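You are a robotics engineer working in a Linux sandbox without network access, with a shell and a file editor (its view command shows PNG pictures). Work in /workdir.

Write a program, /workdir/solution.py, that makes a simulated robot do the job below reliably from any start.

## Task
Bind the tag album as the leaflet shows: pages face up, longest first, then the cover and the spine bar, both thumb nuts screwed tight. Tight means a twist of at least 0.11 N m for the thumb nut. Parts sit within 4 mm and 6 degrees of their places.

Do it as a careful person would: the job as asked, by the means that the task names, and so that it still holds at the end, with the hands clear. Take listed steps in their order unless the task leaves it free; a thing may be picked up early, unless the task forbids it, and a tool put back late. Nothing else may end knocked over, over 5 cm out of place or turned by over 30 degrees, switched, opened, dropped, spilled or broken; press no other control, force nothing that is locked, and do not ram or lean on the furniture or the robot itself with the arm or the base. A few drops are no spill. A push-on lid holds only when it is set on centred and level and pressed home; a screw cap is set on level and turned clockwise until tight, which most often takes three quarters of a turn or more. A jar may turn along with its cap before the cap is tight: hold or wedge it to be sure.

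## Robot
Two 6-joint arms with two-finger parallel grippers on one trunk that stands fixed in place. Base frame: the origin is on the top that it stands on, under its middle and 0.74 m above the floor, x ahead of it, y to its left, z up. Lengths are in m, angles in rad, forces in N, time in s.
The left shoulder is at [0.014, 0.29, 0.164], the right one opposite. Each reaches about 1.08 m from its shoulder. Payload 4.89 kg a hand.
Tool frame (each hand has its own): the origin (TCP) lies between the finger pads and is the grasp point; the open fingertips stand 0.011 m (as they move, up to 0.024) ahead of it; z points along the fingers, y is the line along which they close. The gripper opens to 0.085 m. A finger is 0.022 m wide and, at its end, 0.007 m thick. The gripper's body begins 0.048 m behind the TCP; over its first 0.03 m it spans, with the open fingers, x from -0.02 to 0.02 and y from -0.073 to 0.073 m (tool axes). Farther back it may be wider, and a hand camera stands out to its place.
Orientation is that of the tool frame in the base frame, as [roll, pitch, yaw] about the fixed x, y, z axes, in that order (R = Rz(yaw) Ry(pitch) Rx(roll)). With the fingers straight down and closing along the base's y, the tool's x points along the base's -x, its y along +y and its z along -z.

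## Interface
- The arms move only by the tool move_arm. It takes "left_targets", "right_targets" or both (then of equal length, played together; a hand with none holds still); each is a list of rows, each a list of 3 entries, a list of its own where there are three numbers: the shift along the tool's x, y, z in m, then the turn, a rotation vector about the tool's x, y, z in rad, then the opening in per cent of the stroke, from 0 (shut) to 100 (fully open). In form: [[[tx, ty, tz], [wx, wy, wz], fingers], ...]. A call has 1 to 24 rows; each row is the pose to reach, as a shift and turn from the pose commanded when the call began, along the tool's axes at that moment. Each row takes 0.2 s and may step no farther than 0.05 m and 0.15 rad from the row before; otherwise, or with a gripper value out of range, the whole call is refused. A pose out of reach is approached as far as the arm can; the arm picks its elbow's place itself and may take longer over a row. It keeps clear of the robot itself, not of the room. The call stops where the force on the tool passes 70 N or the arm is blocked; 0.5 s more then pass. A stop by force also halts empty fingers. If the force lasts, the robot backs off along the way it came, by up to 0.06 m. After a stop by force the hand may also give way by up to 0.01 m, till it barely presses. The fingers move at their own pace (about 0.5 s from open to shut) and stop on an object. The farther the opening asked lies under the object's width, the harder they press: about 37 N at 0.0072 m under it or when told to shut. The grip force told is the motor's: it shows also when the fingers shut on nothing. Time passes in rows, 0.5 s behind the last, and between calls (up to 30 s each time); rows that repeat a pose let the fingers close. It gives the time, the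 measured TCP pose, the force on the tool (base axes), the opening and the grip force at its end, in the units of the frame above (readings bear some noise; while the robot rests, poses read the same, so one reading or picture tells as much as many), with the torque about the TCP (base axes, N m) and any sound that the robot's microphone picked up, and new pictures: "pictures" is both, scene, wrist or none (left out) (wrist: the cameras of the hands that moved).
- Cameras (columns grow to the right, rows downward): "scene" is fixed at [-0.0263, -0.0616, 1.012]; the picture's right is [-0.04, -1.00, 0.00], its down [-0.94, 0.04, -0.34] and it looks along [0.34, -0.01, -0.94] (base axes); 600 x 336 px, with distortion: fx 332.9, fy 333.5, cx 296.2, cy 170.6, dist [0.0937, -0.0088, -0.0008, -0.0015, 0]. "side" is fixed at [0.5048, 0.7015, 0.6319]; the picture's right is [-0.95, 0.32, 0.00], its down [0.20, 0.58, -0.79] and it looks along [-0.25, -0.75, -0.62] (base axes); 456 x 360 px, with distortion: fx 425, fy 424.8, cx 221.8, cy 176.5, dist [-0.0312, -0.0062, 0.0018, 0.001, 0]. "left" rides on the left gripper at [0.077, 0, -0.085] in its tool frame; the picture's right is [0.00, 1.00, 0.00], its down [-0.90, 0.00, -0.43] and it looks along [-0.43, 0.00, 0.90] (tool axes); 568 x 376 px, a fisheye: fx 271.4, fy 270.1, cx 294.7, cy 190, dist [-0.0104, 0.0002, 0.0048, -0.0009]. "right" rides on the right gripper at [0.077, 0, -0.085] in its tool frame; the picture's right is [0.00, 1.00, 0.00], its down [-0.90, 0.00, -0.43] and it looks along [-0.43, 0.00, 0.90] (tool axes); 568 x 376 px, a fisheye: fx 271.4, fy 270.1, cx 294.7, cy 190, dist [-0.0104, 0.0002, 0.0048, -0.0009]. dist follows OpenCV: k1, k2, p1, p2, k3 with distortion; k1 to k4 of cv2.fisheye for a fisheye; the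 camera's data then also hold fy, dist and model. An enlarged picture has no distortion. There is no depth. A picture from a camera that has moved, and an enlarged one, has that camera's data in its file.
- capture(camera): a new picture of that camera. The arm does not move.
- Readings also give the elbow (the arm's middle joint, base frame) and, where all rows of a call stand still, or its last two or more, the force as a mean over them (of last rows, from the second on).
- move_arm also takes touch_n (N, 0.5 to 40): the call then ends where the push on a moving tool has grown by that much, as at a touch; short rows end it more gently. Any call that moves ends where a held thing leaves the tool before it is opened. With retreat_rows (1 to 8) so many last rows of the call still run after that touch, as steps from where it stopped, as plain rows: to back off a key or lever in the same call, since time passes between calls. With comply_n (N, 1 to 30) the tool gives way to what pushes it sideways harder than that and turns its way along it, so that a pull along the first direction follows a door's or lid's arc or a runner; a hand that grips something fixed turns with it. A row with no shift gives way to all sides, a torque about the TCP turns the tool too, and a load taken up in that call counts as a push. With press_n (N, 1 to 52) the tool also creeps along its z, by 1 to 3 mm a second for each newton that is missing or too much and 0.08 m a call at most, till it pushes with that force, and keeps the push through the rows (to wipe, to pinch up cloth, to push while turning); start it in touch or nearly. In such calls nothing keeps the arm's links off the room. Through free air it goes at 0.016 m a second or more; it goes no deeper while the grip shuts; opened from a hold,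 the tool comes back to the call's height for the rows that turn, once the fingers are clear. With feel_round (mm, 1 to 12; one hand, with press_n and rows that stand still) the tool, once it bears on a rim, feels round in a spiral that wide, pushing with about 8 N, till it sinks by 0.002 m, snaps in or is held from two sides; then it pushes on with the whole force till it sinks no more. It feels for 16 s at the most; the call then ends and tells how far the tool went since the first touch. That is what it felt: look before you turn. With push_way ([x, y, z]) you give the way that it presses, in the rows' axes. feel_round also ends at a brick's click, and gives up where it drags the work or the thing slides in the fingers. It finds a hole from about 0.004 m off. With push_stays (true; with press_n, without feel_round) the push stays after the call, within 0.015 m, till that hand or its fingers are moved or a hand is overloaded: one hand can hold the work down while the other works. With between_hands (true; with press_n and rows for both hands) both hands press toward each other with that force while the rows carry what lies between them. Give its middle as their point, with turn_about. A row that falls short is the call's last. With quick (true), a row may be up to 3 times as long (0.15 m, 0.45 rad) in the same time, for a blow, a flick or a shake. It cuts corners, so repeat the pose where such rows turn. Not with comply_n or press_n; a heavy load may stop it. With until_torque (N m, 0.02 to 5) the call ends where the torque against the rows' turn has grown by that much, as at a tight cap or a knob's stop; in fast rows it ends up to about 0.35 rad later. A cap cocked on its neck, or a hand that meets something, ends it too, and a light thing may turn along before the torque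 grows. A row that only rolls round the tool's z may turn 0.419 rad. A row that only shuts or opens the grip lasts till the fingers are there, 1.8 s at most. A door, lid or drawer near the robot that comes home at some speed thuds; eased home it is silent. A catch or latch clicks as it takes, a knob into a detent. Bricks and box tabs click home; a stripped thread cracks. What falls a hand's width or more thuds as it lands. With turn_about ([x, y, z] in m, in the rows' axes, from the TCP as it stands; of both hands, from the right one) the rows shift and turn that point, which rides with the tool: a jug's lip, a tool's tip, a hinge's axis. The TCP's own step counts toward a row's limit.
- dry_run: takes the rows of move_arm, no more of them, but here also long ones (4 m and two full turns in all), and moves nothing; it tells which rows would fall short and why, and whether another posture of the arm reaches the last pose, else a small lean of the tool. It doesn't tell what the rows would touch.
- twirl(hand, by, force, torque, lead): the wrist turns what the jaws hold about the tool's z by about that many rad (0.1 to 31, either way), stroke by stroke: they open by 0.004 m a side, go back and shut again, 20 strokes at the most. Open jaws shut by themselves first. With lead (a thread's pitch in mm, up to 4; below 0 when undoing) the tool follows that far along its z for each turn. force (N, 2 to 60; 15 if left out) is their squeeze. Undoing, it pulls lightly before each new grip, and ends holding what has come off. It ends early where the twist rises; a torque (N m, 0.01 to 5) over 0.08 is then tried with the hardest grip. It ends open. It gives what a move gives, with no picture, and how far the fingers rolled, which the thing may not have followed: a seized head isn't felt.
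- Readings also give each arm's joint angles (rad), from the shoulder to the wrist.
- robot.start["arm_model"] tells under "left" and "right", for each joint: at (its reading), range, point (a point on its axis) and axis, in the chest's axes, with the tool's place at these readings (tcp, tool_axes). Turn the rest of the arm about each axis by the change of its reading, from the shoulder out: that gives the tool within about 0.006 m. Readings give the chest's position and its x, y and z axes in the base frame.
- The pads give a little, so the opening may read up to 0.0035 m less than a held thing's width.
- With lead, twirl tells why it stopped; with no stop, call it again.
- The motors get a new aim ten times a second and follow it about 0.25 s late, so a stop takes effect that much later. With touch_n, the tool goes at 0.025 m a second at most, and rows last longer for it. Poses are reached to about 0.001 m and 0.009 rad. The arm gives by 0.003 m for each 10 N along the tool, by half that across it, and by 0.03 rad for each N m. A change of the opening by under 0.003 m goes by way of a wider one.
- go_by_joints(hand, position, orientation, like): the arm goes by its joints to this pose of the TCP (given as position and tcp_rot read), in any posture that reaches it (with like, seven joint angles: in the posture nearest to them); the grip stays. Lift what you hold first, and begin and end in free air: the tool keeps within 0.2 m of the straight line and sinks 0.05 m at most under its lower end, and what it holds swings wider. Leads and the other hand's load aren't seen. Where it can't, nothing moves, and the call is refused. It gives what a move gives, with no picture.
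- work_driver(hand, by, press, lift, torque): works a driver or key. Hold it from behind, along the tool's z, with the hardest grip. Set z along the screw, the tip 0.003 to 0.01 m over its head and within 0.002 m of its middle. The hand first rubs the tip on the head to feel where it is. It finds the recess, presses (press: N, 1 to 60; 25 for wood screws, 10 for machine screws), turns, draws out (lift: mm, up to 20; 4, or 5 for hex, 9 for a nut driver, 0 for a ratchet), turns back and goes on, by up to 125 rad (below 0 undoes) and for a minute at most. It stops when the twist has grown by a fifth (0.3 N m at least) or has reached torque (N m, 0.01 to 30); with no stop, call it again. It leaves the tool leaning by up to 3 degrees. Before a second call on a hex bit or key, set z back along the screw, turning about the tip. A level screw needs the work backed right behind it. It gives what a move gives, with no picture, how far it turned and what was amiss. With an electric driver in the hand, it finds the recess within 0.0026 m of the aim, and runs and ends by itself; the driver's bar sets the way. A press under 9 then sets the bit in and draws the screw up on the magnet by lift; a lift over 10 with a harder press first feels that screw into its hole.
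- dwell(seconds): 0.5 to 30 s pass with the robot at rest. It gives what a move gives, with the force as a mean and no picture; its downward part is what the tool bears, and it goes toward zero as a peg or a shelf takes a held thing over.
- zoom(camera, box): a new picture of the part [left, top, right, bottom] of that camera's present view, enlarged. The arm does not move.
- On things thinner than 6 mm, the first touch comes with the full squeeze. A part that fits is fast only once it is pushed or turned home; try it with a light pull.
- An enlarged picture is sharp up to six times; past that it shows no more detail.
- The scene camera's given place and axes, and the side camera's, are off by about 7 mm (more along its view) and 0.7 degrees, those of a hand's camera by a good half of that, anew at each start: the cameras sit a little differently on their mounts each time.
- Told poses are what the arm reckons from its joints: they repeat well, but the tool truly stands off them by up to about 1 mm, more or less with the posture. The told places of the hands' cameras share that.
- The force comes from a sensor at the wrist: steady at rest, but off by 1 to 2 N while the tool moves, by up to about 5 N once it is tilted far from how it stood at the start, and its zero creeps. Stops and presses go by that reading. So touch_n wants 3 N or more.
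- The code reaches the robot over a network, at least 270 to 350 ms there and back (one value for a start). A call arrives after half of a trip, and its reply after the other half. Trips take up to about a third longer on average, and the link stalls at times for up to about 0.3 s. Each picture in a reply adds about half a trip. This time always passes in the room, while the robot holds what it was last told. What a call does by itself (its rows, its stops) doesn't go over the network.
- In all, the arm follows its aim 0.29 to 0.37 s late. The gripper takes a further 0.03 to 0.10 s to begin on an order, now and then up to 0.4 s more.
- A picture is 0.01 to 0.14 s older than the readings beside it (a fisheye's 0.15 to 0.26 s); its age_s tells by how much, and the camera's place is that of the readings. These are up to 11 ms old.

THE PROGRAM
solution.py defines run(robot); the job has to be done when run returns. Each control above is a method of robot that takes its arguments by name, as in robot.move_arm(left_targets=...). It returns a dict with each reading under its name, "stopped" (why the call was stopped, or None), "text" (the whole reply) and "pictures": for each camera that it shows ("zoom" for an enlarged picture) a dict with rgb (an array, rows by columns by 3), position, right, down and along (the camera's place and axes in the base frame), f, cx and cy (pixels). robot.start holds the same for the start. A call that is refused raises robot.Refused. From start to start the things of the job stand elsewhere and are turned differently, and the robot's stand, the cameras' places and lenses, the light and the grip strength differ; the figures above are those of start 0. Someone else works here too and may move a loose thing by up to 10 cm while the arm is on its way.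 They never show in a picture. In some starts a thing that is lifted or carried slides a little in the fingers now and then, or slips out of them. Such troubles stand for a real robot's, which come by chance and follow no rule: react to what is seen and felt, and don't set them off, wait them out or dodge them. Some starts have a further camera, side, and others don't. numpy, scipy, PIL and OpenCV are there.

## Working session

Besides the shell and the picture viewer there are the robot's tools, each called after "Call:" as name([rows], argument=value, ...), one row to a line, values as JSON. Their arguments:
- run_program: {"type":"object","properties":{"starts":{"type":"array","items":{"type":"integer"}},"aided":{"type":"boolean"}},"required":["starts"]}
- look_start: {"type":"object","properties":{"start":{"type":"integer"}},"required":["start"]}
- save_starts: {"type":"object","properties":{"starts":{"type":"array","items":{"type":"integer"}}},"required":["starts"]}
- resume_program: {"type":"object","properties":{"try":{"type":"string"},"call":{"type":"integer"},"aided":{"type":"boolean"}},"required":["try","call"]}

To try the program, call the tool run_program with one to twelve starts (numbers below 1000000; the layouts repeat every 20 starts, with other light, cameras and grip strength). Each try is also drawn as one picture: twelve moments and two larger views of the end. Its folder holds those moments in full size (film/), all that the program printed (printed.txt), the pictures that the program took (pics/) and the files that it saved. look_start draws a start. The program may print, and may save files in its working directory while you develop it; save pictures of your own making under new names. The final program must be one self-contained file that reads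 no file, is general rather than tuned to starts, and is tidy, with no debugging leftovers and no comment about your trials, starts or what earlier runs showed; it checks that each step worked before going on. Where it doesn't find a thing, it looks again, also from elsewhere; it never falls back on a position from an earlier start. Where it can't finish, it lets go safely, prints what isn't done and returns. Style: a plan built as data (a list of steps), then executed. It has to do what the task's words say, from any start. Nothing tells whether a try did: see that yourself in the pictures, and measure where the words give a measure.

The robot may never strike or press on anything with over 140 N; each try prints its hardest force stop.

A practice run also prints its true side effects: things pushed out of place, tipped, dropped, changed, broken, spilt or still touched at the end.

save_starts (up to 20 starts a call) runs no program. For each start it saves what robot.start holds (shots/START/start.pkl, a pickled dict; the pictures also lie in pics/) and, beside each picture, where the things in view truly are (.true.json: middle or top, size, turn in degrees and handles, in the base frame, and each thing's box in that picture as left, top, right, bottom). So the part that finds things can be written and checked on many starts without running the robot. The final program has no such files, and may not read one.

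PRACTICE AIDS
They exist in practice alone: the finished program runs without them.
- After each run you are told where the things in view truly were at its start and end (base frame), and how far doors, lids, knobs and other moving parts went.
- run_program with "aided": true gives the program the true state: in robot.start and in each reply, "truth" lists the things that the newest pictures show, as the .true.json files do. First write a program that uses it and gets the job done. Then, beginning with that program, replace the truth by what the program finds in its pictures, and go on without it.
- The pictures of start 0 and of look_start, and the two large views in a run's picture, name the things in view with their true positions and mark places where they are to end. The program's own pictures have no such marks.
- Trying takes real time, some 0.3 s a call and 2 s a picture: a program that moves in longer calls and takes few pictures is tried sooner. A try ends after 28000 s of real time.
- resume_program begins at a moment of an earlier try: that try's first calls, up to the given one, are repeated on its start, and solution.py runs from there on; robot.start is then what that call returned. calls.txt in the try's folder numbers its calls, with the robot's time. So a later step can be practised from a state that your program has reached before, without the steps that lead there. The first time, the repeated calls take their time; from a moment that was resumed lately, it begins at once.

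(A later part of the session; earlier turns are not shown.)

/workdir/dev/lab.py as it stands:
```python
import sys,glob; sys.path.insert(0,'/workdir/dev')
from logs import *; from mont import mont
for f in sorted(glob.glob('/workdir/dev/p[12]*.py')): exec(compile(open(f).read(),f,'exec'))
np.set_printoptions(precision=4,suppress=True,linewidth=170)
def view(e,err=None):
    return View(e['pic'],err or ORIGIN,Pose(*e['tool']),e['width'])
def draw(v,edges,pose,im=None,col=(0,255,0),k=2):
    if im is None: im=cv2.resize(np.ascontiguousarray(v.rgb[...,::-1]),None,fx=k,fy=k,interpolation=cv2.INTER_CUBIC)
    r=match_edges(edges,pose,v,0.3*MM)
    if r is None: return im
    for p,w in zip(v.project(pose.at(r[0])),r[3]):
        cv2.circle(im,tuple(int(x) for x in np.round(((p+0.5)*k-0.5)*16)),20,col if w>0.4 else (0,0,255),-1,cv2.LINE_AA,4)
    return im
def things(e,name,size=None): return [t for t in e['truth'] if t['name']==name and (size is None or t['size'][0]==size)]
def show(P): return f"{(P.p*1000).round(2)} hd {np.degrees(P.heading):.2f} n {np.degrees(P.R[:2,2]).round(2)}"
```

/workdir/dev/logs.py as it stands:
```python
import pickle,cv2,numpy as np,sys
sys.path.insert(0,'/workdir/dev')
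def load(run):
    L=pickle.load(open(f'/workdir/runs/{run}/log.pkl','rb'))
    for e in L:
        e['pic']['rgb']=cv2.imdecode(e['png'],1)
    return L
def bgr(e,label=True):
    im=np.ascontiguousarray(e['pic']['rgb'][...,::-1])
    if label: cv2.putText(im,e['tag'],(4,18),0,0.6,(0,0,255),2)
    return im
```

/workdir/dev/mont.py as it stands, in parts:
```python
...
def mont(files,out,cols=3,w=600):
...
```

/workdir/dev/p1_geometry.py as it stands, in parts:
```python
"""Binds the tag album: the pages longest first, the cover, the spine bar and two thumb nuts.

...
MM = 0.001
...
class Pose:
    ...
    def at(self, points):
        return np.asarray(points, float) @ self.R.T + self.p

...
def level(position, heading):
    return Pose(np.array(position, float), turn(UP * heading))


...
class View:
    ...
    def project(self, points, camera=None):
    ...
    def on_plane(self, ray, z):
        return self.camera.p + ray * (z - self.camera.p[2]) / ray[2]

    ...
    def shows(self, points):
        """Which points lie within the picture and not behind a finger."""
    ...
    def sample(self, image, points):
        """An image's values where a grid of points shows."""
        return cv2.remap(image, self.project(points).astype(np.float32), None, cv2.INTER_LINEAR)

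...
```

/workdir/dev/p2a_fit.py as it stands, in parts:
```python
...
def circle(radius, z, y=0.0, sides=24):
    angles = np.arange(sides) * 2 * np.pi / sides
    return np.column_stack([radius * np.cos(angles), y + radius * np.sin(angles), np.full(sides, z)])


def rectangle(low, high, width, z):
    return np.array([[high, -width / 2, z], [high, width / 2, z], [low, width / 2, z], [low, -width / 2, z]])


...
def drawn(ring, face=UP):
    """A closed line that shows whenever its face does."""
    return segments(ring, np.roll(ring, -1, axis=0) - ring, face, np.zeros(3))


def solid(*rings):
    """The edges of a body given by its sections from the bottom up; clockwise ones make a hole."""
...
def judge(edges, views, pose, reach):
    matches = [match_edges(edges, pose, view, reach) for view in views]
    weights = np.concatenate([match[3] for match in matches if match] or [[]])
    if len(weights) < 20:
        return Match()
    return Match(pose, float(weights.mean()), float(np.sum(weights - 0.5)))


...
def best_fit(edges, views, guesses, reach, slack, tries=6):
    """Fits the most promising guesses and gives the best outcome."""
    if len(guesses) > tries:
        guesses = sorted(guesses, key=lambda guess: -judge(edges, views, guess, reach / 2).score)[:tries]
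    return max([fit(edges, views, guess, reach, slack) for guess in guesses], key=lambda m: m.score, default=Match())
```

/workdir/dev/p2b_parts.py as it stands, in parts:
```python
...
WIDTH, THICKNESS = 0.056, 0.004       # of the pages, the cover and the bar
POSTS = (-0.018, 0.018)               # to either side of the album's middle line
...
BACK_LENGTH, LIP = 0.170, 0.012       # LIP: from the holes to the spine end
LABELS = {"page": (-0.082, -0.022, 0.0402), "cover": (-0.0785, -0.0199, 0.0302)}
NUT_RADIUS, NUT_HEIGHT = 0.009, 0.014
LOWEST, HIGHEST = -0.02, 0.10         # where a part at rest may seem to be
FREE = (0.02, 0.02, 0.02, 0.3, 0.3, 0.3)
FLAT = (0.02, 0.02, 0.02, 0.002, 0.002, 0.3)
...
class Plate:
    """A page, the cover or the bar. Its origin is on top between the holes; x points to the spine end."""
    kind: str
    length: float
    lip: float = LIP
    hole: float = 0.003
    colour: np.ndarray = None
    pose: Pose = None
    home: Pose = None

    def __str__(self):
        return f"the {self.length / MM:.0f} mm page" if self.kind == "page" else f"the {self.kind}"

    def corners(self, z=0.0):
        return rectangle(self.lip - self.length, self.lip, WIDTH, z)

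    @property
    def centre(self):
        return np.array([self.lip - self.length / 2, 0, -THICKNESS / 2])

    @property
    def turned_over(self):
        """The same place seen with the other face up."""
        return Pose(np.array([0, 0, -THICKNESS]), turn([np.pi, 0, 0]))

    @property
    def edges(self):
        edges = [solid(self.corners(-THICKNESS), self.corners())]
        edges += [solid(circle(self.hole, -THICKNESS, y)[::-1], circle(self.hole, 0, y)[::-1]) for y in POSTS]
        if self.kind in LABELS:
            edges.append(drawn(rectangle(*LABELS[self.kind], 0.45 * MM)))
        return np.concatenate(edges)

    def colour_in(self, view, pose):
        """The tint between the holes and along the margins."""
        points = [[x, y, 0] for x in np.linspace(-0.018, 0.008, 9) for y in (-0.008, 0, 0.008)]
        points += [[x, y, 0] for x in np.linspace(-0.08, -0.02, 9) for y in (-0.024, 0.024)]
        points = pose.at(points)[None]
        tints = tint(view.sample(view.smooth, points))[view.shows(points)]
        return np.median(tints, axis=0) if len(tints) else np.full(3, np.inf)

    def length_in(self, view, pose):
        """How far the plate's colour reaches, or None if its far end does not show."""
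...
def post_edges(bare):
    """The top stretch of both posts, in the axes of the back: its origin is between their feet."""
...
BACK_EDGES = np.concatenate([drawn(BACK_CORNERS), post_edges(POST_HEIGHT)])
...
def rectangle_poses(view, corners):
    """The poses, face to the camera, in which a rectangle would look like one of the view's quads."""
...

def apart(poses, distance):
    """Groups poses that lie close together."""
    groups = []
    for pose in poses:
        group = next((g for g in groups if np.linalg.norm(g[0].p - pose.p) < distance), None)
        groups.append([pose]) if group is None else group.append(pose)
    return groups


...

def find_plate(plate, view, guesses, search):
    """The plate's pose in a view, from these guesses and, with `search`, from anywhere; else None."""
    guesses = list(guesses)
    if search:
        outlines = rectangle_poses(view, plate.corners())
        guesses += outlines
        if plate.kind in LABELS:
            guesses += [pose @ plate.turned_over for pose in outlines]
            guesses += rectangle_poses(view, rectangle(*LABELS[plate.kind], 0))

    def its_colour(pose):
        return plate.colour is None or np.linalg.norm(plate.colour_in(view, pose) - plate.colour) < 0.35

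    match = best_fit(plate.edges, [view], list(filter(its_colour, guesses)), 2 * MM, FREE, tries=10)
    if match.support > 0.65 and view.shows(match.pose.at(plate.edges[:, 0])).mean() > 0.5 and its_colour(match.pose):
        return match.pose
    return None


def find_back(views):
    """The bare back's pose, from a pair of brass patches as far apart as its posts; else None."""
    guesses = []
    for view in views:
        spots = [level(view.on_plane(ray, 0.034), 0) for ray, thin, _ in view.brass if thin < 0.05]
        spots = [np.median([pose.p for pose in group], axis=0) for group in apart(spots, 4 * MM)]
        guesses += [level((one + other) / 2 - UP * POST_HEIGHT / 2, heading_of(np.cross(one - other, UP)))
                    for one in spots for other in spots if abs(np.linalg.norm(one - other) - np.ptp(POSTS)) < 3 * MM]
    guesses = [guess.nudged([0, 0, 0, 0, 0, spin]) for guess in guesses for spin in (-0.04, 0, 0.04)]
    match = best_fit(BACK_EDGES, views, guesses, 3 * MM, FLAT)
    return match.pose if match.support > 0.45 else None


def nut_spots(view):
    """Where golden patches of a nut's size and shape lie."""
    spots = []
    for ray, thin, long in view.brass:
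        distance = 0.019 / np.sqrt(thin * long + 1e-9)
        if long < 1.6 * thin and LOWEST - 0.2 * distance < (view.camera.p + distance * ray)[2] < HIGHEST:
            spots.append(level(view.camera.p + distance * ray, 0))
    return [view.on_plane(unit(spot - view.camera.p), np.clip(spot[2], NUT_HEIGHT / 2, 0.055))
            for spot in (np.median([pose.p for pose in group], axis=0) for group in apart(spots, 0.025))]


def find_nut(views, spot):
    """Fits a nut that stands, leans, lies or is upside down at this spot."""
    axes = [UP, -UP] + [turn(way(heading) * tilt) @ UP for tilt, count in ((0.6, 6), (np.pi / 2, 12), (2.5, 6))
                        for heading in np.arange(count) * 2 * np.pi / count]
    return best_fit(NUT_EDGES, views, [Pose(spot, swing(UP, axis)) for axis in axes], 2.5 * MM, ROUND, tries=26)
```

View /tmp/m1.png

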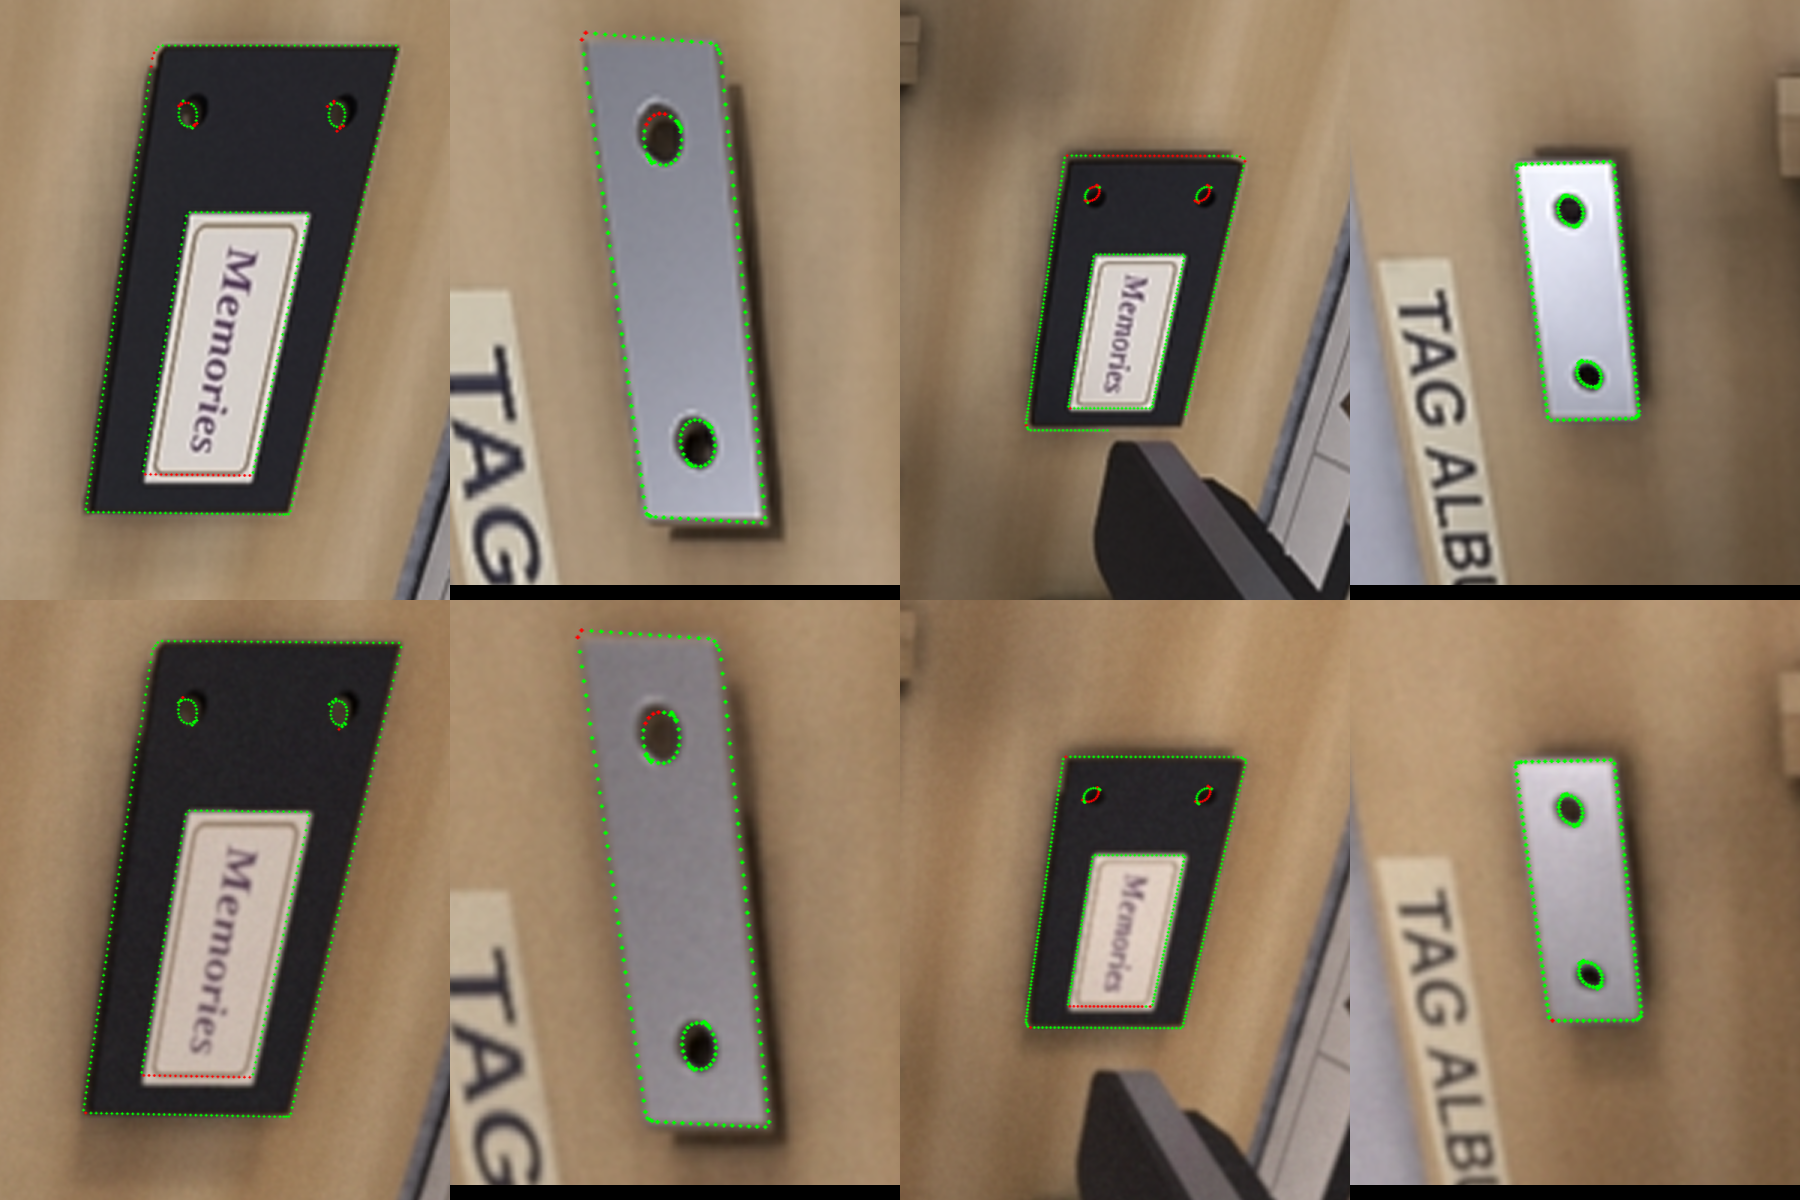

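```bash
cd /workdir && cat > /tmp/t.py <<'EOF'
exec(open('/workdir/dev/lab.py').read())
errs=pickle.load(open('/tmp/errs.pkl','rb'))
def edge(v,P,a,b,z):
    t=np.linspace(0,1,200)[:,None]; pts=np.array(a)*(1-t)+np.array(b)*t
    g=v.sample(v.smooth,P.at(np.c_[pts,np.full(200,z)])[None])[0].mean(1); k=np.argmax(np.abs(np.gradient(g))); return (pts[k]*1000).round(2)
for run in errs:
    L=load(run); err=Pose(*errs[run])
    C=Plate('x',0.1); G=level([0.4397,0.133,0.021],np.pi/2)
    for e in L[8:13]:
        v=view(e,err); P=fit(C.edges,[v],G,2*MM,FREE).pose
        print([edge(v,P,a,b,0.00045) for a,b in (([-.016,0],[-.023,0]),([-.078,0],[-.085,0]),([-.05,.012],[-.05,.019]),([-.05,-.012],[-.05,-.019]))])
L=load('011_start6'); err=Pose(*errs['011_start6']); ims=[]
for e in L[51:56]:
    v=view(e,err); t=things(e,'spine bar')[0]; G=level(np.array(t['centre'])+[0,-0.0007,0.002],np.radians(t['yaw']))
    res=[]
    for w in (0.055,0.0555,0.056):
      for l in (0.0095,0.00975,0.01):
        for r in (0.003,0.00315,0.0033,0.0035):
            E=np.concatenate([drawn(rectangle(-l,l,w,0))]+[drawn(circle(r,0,y)) for y in POSTS]); m=fit(E,[v],G,1*MM,FREE); res.append((round(m.support,3),w,l,r,show(m.pose)))
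    print(e['tag'],t['centre'],*sorted(res)[::-1][:3],[x for x in res if x[1:4]==(0.056,0.01,0.003)],sep='\n   ')
    E=np.concatenate([drawn(rectangle(-0.01,0.01,0.056,0))]+[drawn(circle(0.003,0,y)) for y in POSTS]); P=fit(E,[v],G,1*MM,FREE).pose
    im=draw(v,E,P,k=3); c=(v.project(P.p)*3).astype(int); ims.append(im[max(0,c[1]-300):c[1]+300,max(0,c[0]-650):c[0]+650])
mont(ims[1:],'/tmp/m1.png',2,800)
EOF
python3 /tmp/t.py
```

```text
[array([-19.94,   0.  ]), array([-80.15,   0.  ]), array([-50.  ,  14.99]), array([-50.  , -15.13])]
[array([-19.8,   0. ]), array([-80.25,   0.  ]), array([-50.  ,  15.38]), array([-50. , -15.1])]
[array([-19.69,   0.  ]), array([-80.18,   0.  ]), array([-50. ,  15.2]), array([-50.  , -15.03])]
[array([-19.73,   0.  ]), array([-80.15,   0.  ]), array([-50.  ,  14.95]), array([-50.  , -14.95])]
[array([-19.83,   0.  ]), array([-80.25,   0.  ]), array([-50.  ,  15.03]), array([-50.  , -15.13])]
[array([-19.87,   0.  ]), array([-80.43,   0.  ]), array([-50. ,  15.1]), array([-50. , -15.1])]
[array([-19.8,   0. ]), array([-80.32,   0.  ]), array([-50.  ,  15.38]), array([-50.  , -15.34])]
[array([-19.83,   0.  ]), array([-80.15,   0.  ]), array([-50.  ,  15.24]), array([-50. , -15.1])]
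[array([-19.59,   0.  ]), array([-80.11,   0.  ]), array([-50.  ,  15.13]), array([-50. , -15.1])]
[array([-19.87,   0.  ]), array([-80.18,   0.  ]), array([-50.  ,  15.27]), array([-50. , -15.1])]
high7
   [0.245, 0.145, 0.019]
   (0.959, 0.056, 0.00975, 0.0033, '[244.78 143.96  21.26] hd 0.24 n [ 0.23 -0.28]')
   (0.958, 0.0555, 0.00975, 0.0033, '[244.28 143.94  22.36] hd 0.24 n [ 1.04 -0.27]')
   (0.956, 0.0555, 0.0095, 0.0033, '[244.25 143.95  22.38] hd 0.19 n [-2.11 -0.19]')
   [(0.834, 0.056, 0.01, 0.003, '[244.83 143.94  21.17] hd 0.35 n [ 2.89 -0.48]')]
low7
   [0.245, 0.145, 0.019]
   (0.95, 0.0555, 0.0095, 0.0033, '[244.11 143.82  22.26] hd 0.38 n [-1.01 -0.15]')
   (0.947, 0.0555, 0.01, 0.0035, '[244.22 143.81  22.16] hd 0.49 n [ 3.48 -0.26]')
   (0.946, 0.0555, 0.00975, 0.0033, '[244.14 143.82  22.25] hd 0.43 n [ 1.27 -0.18]')
   [(0.792, 0.056, 0.01, 0.003, '[244.8  143.84  21.18] hd 0.52 n [ 2.67 -0.25]')]
held7
   [0.245, 0.145, 0.081]
   (0.961, 0.0555, 0.01, 0.00315, '[244.29 144.34  83.83] hd 0.12 n [ 0.18 -0.45]')
   (0.959, 0.055, 0.01, 0.00315, '[244.04 144.34  84.18] hd 0.53 n [ 0.47 -1.01]')
   (0.958, 0.0555, 0.00975, 0.00315, '[244.16 144.35  83.98] hd -0.22 n [-1.68  0.02]')
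   [(0.913, 0.056, 0.01, 0.003, '[244.57 144.3   83.45] hd -0.19 n [-0.22  0.  ]')]
over7
   [0.325, 0.168, 0.06]
   (0.905, 0.0555, 0.01, 0.00315, '[324.55 167.37  62.24] hd -89.74 n [-1.28  0.03]')
   (0.903, 0.056, 0.01, 0.00315, '[324.56 167.45  62.35] hd -90.10 n [-0.82 -0.04]')
   (0.902, 0.055, 0.01, 0.00315, '[324.54 167.54  62.47] hd -90.15 n [-0.73 -0.15]')
   [(0.867, 0.056, 0.01, 0.003, '[324.56 167.63  62.59] hd -90.21 n [-0.65 -0.12]')]
placed7
   [0.325, 0.169, 0.044]
   (0.919, 0.0555, 0.01, 0.0035, '[324.51 167.89  45.46] hd -89.71 n [-2.04 -3.44]')
   (0.915, 0.055, 0.00975, 0.0035, '[324.48 168.09  46.61] hd -89.90 n [-2.04  1.62]')
   (0.909, 0.055, 0.01, 0.0035, '[324.49 167.99  46.39] hd -89.67 n [-1.98 -5.07]')
   [(0.768, 0.056, 0.01, 0.003, '[324.41 167.75  43.98] hd -89.66 n [-3.4   0.22]')]
```

View /tmp/m1.png

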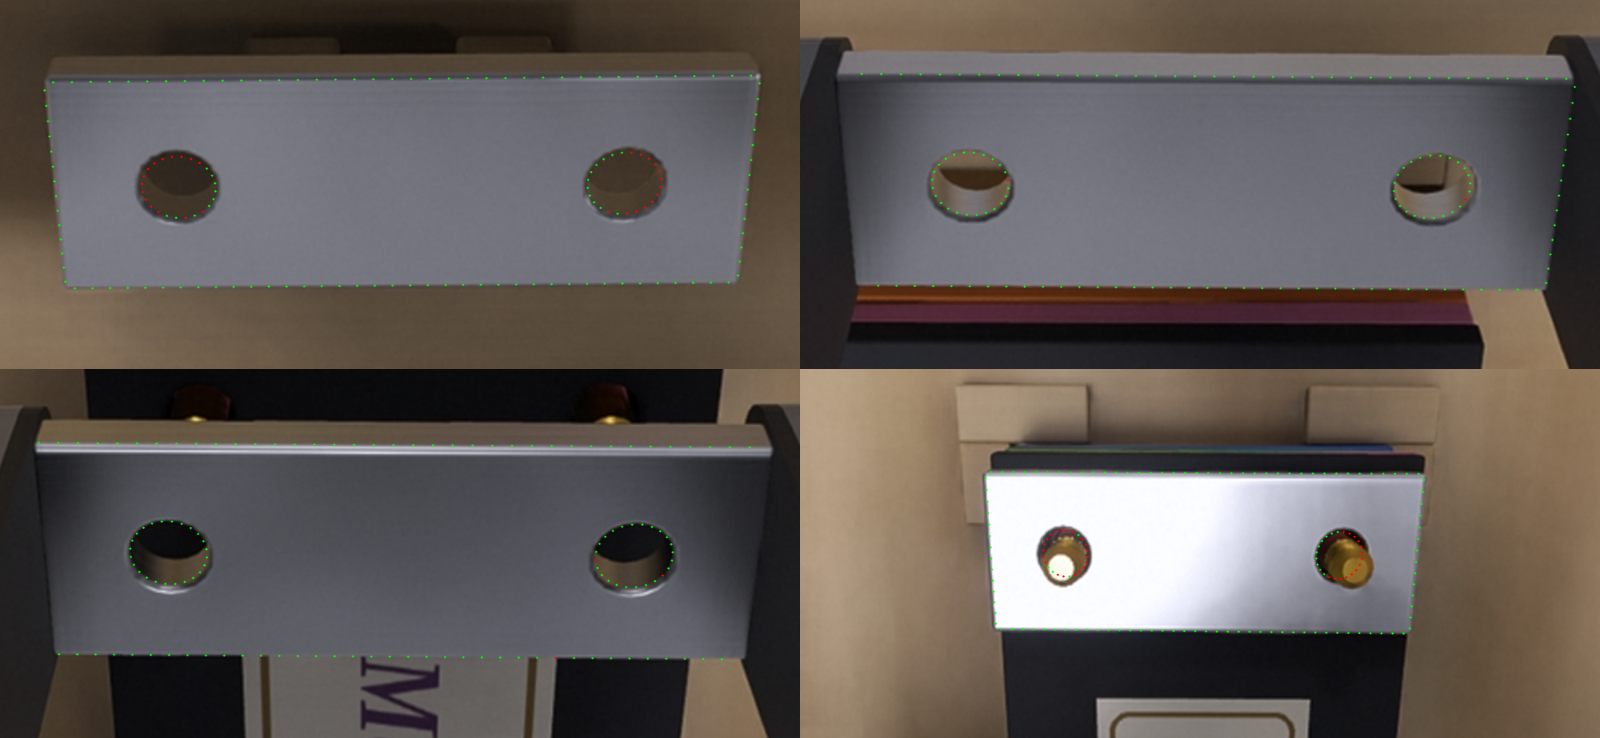

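```bash
cd /workdir && python3 - <<'EOF'
s=open('dev/p2b_parts.py').read()
s=s.replace('''LABELS = {"page": (-0.082, -0.022, 0.0402), "cover": (-0.0785, -0.0199, 0.0302)}''','''LABELS = {"page": (-0.0821, -0.0219, 0.0402), "cover": (-0.0801, -0.0199, 0.0302)}     # from, to, width''')
s=s.replace("    hole: float = 0.003\n","")
a=s.index("    @property\n    def edges"); b=s.index("    def colour_in")
s=s[:a]+'''    @property
    def edges(self):
        if self.kind not in LABELS:       # the bar's sides mirror what is near: only its top shows plainly
            return np.concatenate([drawn(self.corners())] + [drawn(circle(0.0033, 0, y)) for y in POSTS])
        holes = [solid(circle(0.003, -THICKNESS, y)[::-1], circle(0.003, 0, y)[::-1]) for y in POSTS]
        label = drawn(rectangle(*LABELS[self.kind], 0.45 * MM))
        return np.concatenate([solid(self.corners(-THICKNESS), self.corners()), label, *holes])

'''+s[b:]
a=s.index("def apart"); b=s.index("def find_plate")
s=s[:a]+'''def clusters(items, place, distance):
    """Groups the items whose places lie close together."""
    groups = []
    for item in items:
        for group in groups:
            if np.linalg.norm(place(group[0]) - place(item)) < distance:
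                group.append(item)
                break
        else:
            groups.append([item])
    return groups


def merged(points, distance):
    return [np.median(group, axis=0) for group in clusters(points, np.array, distance)]


def labelled_plates(view):
    """The pages and the cover that lie face up and show whole, with their lengths and colours."""
    stubs = {kind: Plate(kind, BACK_LENGTH).edges for kind in LABELS}
    stubs = {kind: edges[edges[:, 0, 0] > -0.085] for kind, edges in stubs.items()}
    guesses = [(kind, pose) for kind, label in LABELS.items()
               for pose in rectangle_poses(view, rectangle(*label, 0)) if pose.tilt < 0.5]
    plates = []
    for group in clusters(guesses, lambda guess: view.project(guess[1].at([-0.051, 0, 0])), 20):
        matches = {kind: best_fit(edges, [view], [pose for own, pose in group if own == kind], 2 * MM, FREE, tries=3)
                   for kind, edges in stubs.items()}
        kind = max(matches, key=lambda name: matches[name].support)
        pose = matches[kind].pose
        if matches[kind].support > 0.78 and view.shows(pose.at(stubs[kind][:, 0])).all():
            plate = Plate(kind, 0.12, pose=pose)
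            plate.colour = plate.colour_in(view, pose)
            plate.length = plate.length_in(view, pose)
            if plate.length:
                plates.append(plate)
    return plates


'''+s[b:]
s=s.replace('''        spots = [level(view.on_plane(ray, 0.034), 0) for ray, thin, _ in view.brass if thin < 0.05]
        spots = [np.median([pose.p for pose in group], axis=0) for group in apart(spots, 4 * MM)]
''','''        spots = merged([view.on_plane(ray, 0.034) for ray, thin, _ in view.brass if thin < 0.05], 4 * MM)
''')
a=s.index("def nut_spots"); b=s.index("def find_nut")
s=s[:a]+'''def nut_spots(view):
    """Where golden patches of a nut's size and shape lie."""
    spots = []
    for ray, thin, long in view.brass:
        distance = 0.019 / np.sqrt(thin * long + 1e-9)
        z = view.camera.p[2] + distance * ray[2]
        if long < 1.6 * thin and LOWEST - 0.2 * distance < z < HIGHEST:
            spots.append(view.on_plane(ray, np.clip(z, NUT_HEIGHT / 2, 0.055)))
    return merged(spots, 0.025)


'''+s[b:]
open('dev/p2b_parts.py','w').write(s)
EOF
cat > /tmp/t.py <<'EOF'
exec(open('/workdir/dev/lab.py').read())
import time
errs=pickle.load(open('/tmp/errs.pkl','rb'))
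for run in errs:
    L=load(run); err=Pose(*errs[run]); V=[view(e,err) for e in L if e['tag']=='survey']
    bar=Plate('bar',0.0197,0.00985); known={}
    for v in V:
        t=time.time(); ps=labelled_plates(v); print('view',len(v.quads),len(v.brass),round(time.time()-t,2))
        for p in ps: print('   ',p.kind,round(p.length*1000,1),show(p.pose),p.colour.round(2),round(judge(p.edges,[v],p.pose,3e-4).support,2)); known.setdefault(round((0.16-p.length)*100),p)
        P=find_plate(bar,v,[],True); print('    bar',P and show(P),P and judge(bar.edges,[v],P,3e-4).support)
        print('    nuts',[s.round(3).tolist() for s in nut_spots(v)])
    t=time.time(); B=find_back(V); print('back',B and show(B),B and judge(BACK_EDGES,V,B,3e-4).support,time.time()-t)
    print([(t['centre'],t['tilt']) for t in things(L[5],'thumb nut')])
    known[7]=bar
    for e in L:
        tag=e['tag']; v=view(e,err)
        if tag in('back','posts'):
            m=fit(BACK_EDGES,[v],B,2*MM,FLAT); m2=fit(post_edges(0.007),[v],m.pose,0.7*MM,FLAT); print(tag,show(m.pose),round(m.support,2),show(m2.pose),round(m2.support,2)); B=m2.pose
        if tag[-1].isdigit():
            p=known[int(tag[-1])]; t=time.time(); P=find_plate(p,v,[],True); tr=things(e,'spine bar') if p is bar else things(e,'album cover') if p.kind=='cover' else things(e,'album page',round(p.length,2))
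            if P is None: print(tag,'NONE'); continue
            if tag[:3]=='low' and p is not bar: p.length=p.length_in(v,P) or p.length
            print(tag,'err',((P.at(p.centre)-tr[0]['centre'])*1000).round(1),show(P),round(judge(p.edges,[v],P,3e-4).support,2),p.colour is not None and round(np.linalg.norm(p.colour_in(v,P)-p.colour),2),round(p.length*1000,1),round(time.time()-t,1))
            if tag[:3]=='pla': m2=fit(post_edges(0.007),[v],B,0.7*MM,FLAT); print('      posts',show(m2.pose),round(m2.support,2)); B=m2.pose
EOF
python3 /tmp/t.py
```

```text
view 156 35 0.41
    page 120.9 [354.49 -72.21  21.36] hd 90.03 n [-0.73 -0.27] [ 0.56 -0.08 -0.48] 0.91
    page 140.4 [455.53 -61.91  20.41] hd 90.22 n [ 1.36 -0.5 ] [-0.28  0.37 -0.09] 0.86
    page 160.9 [254.06 -52.3   20.9 ] hd 90.08 n [ 0.52 -0.59] [-0.06 -0.32  0.39] 0.94
    bar None None
    nuts [[0.185, -0.011, 0.007]]
view 233 70 0.74
    cover 106.1 [437.72 132.57  23.1 ] hd 89.43 n [-1.22  1.85] [-0.02 -0.03  0.06] 0.71
    page 120.1 [354.62 -72.95  20.03] hd 90.01 n [-1.03  0.42] [ 0.56 -0.09 -0.47] 0.92
    page 159.6 [253.98 -53.3   19.79] hd 90.20 n [1.6  0.21] [-0.07 -0.32  0.39] 0.95
    bar [243.89 145.2   19.97] hd 0.08 n [ 0.81 -0.75] 0.9302840435459432
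    nuts [[0.184, -0.012, 0.007], [0.155, 0.168, 0.007]]
view 226 61 0.99
    page 120.6 [354.83 -72.32  22.06] hd 90.13 n [-0.16 -0.25] [ 0.56 -0.09 -0.46] 0.85
    bar [244.4  143.91  20.12] hd -179.91 n [-1.48 -0.36] 0.9569903912495709
    nuts [[0.155, 0.168, 0.007]]
view 146 59 0.5
    page 148.4 [354.53 372.92  21.21] hd 89.95 n [-0.93  0.52] [-0.41 -0.1   0.51] 0.96
    page 129.9 [253.91 362.47  18.87] hd 90.48 n [0.98 1.41] [ 0.34  0.19 -0.53] 0.94
    page 111.4 [456.58 352.55  18.63] hd 89.33 n [0.98 1.04] [ 0.24 -0.24  0.01] 0.84
    bar [244.96 145.31  21.61] hd 0.20 n [1.19 1.17] 0.9014110883872103
    nuts [[0.185, -0.014, 0.007], [0.616, 0.085, 0.007], [0.652, 0.1, 0.007]]
back [324.37 167.8   14.89] hd 90.30 n [-0.02 -0.04] 0.5734685029915845 0.3893282413482666
[([0.156, 0.169, 0.007], 0), ([0.185, -0.011, 0.01], 33)]
back [324.44 167.21  13.94] hd 90.27 n [-0.01  0.01] 0.73 [324.46 167.29  14.66] hd 90.25 n [-0.01  0.01] 0.86
posts [324.52 167.15  14.35] hd 90.13 n [-0.    0.04] 0.86 [324.52 167.21  14.71] hd 90.09 n [-0.    0.04] 0.97
high0 err [-0.7 -0.9  0.6] [254.18 -52.51  22.08] hd 90.10 n [ 0.09 -0.41] 0.95 0.01 160.9 0.3
low0 err [-0.3 -0.6  0.4] [254.56 -52.34  21.68] hd 90.10 n [ 0.06 -0.23] 0.93 0.01 160.6 0.4
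held0 err [-0.3 -1.1  0.2] [254.35 -52.8   84.26] hd 90.25 n [-0.31 -0.07] 0.96 0.01 160.6 0.4
over0 err [-0.3 -0.9  0.6] [324.33 167.36  62.66] hd 90.28 n [-0.53 -0.03] 0.95 0.01 160.6 0.4
placed0 err [-0.1 -1.   0.2] [324.62 167.28  17.98] hd 90.22 n [0.25 0.15] 0.9 0.01 160.6 0.3
      posts [324.21 167.28  14.42] hd 90.08 n [-0.    0.04] 0.89
high1 err [-0.6 -0.1  0.4] [354.29 372.11  20.34] hd 90.07 n [0.1  0.98] 0.94 0.0 148.4 0.4
low1 err [-0.5 -0.1  0.5] [354.44 372.18  20.63] hd 90.06 n [0.09 0.8 ] 0.91 0.01 148.6 0.4
held1 err [-1.  -0.5  0.1] [354.97 371.8   82.55] hd 90.02 n [-0.73  0.52] 0.89 0.01 148.6 0.4
over1 err [-0.6 -0.   1.1] [325.34 167.27  61.43] hd 89.99 n [-1.33  0.57] 0.86 0.01 148.6 0.4
placed1 err [-0.2 -0.3  0.2] [325.27 167.02  22.07] hd 90.46 n [0.25 0.14] 0.91 0.0 148.6 0.3
      posts [325.08 166.74  14.5 ] hd 89.94 n [-0.    0.04] 0.89
high2 err [-0.4 -0.7  0.2] [454.52 -62.56  21.43] hd 90.11 n [ 0.09 -0.2 ] 0.95 0.01 140.4 0.3
low2 err [-0.4 -0.6  0.3] [454.48 -62.52  21.35] hd 90.08 n [ 0.06 -0.09] 0.93 0.01 140.1 0.4
held2 err [-0.3 -0.5 -0.4] [454.55 -62.42  83.58] hd 90.10 n [-0.18  0.02] 0.95 0.01 140.1 0.4
over2 err [-0.8 -0.9  0.4] [324.96 168.08  59.92] hd 90.23 n [-0.17 -0.51] 0.93 0.03 140.1 0.4
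placed2 err [-0.5 -1.   0.6] [324.18 167.05  25.71] hd 90.20 n [-2.07  0.82] 0.83 0.03 140.1 0.3
      posts [324.89 167.    14.6 ] hd 90.00 n [-0.    0.04] 0.89
high3 err [-0.2 -0.8  0.4] [254.7  362.18  21.2 ] hd 90.08 n [0.08 0.18] 0.95 0.01 129.9 0.3
low3 err [-0.3 -1.   0.3] [254.65 362.19  21.14] hd 90.08 n [0.01 0.2 ] 0.9 0.01 130.4 0.4
held3 err [ 0.2 -1.5  0.2] [255.4  361.7   83.19] hd 89.79 n [-0.5  -0.03] 0.93 0.02 130.4 0.4
over3 err [-0.9 -0.5  0.3] [324.79 166.69  62.29] hd 90.29 n [-0.51 -0.03] 0.91 0.01 130.4 0.4
placed3 err [-0.2 -1.1 -0. ] [324.96 167.04  30.02] hd 89.88 n [ 0.17 -0.05] 0.91 0.01 130.4 0.4
      posts [324.69 166.9   14.47] hd 89.99 n [-0.    0.04] 0.94
high4 err [-0.6 -1.3 -0.2] [354.35 -72.87  21.31] hd 90.11 n [-0.05 -0.58] 0.89 0.01 120.9 0.3
low4 err [-0.5 -1.1  0.3] [354.47 -72.77  21.59] hd 90.09 n [-0.02 -0.4 ] 0.88 0.01 120.6 0.4
held4 err [-0.6 -1.1  0.3] [354.15 -72.84  83.46] hd 90.26 n [-0.28 -0.21] 0.93 0.01 120.6 0.4
over4 err [ 0.  -0.8  0.2] [325.2  167.48  62.6 ] hd 89.77 n [-0.24 -0.52] 0.91 0.02 120.6 0.4
placed4 err [-0.9 -1.1  0.4] [325.26 167.22  34.69] hd 89.82 n [ 0.29 -0.34] 0.89 0.01 120.6 0.4
      posts [324.75 167.12  14.78] hd 89.86 n [-0.    0.04] 0.88
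high5 NONE
low5 err [ 14.8 221.8   1.2] [454.73 352.17  16.53] hd 90.11 n [-0.04 -2.72] 0.62 0.35 95.1 0.4
held5 err [ 18.6 142.4 -11.7] [458.62 272.99   7.27] hd 90.00 n [1.35 3.17] 0.68 0.05 95.1 0.3
over5 err [-110.3  -43.3  -32.2] [329.41  87.3  -13.36] hd 90.51 n [1.49 2.94] 0.68 0.05 95.1 0.4
placed5 NONETraceback (most recent call last):
  File "/tmp/t.py", line 20, in <module>
    p=known[int(tag[-1])]; t=time.time(); P=find_plate(p,v,[],True); tr=things(e,'spine bar') if p is bar else things(e,'album cover') if p.kind=='cover' else things(e,'album page',round(p.length,2))
      ~~~~~^^^^^^^^^^^^^^
KeyError: 6
```

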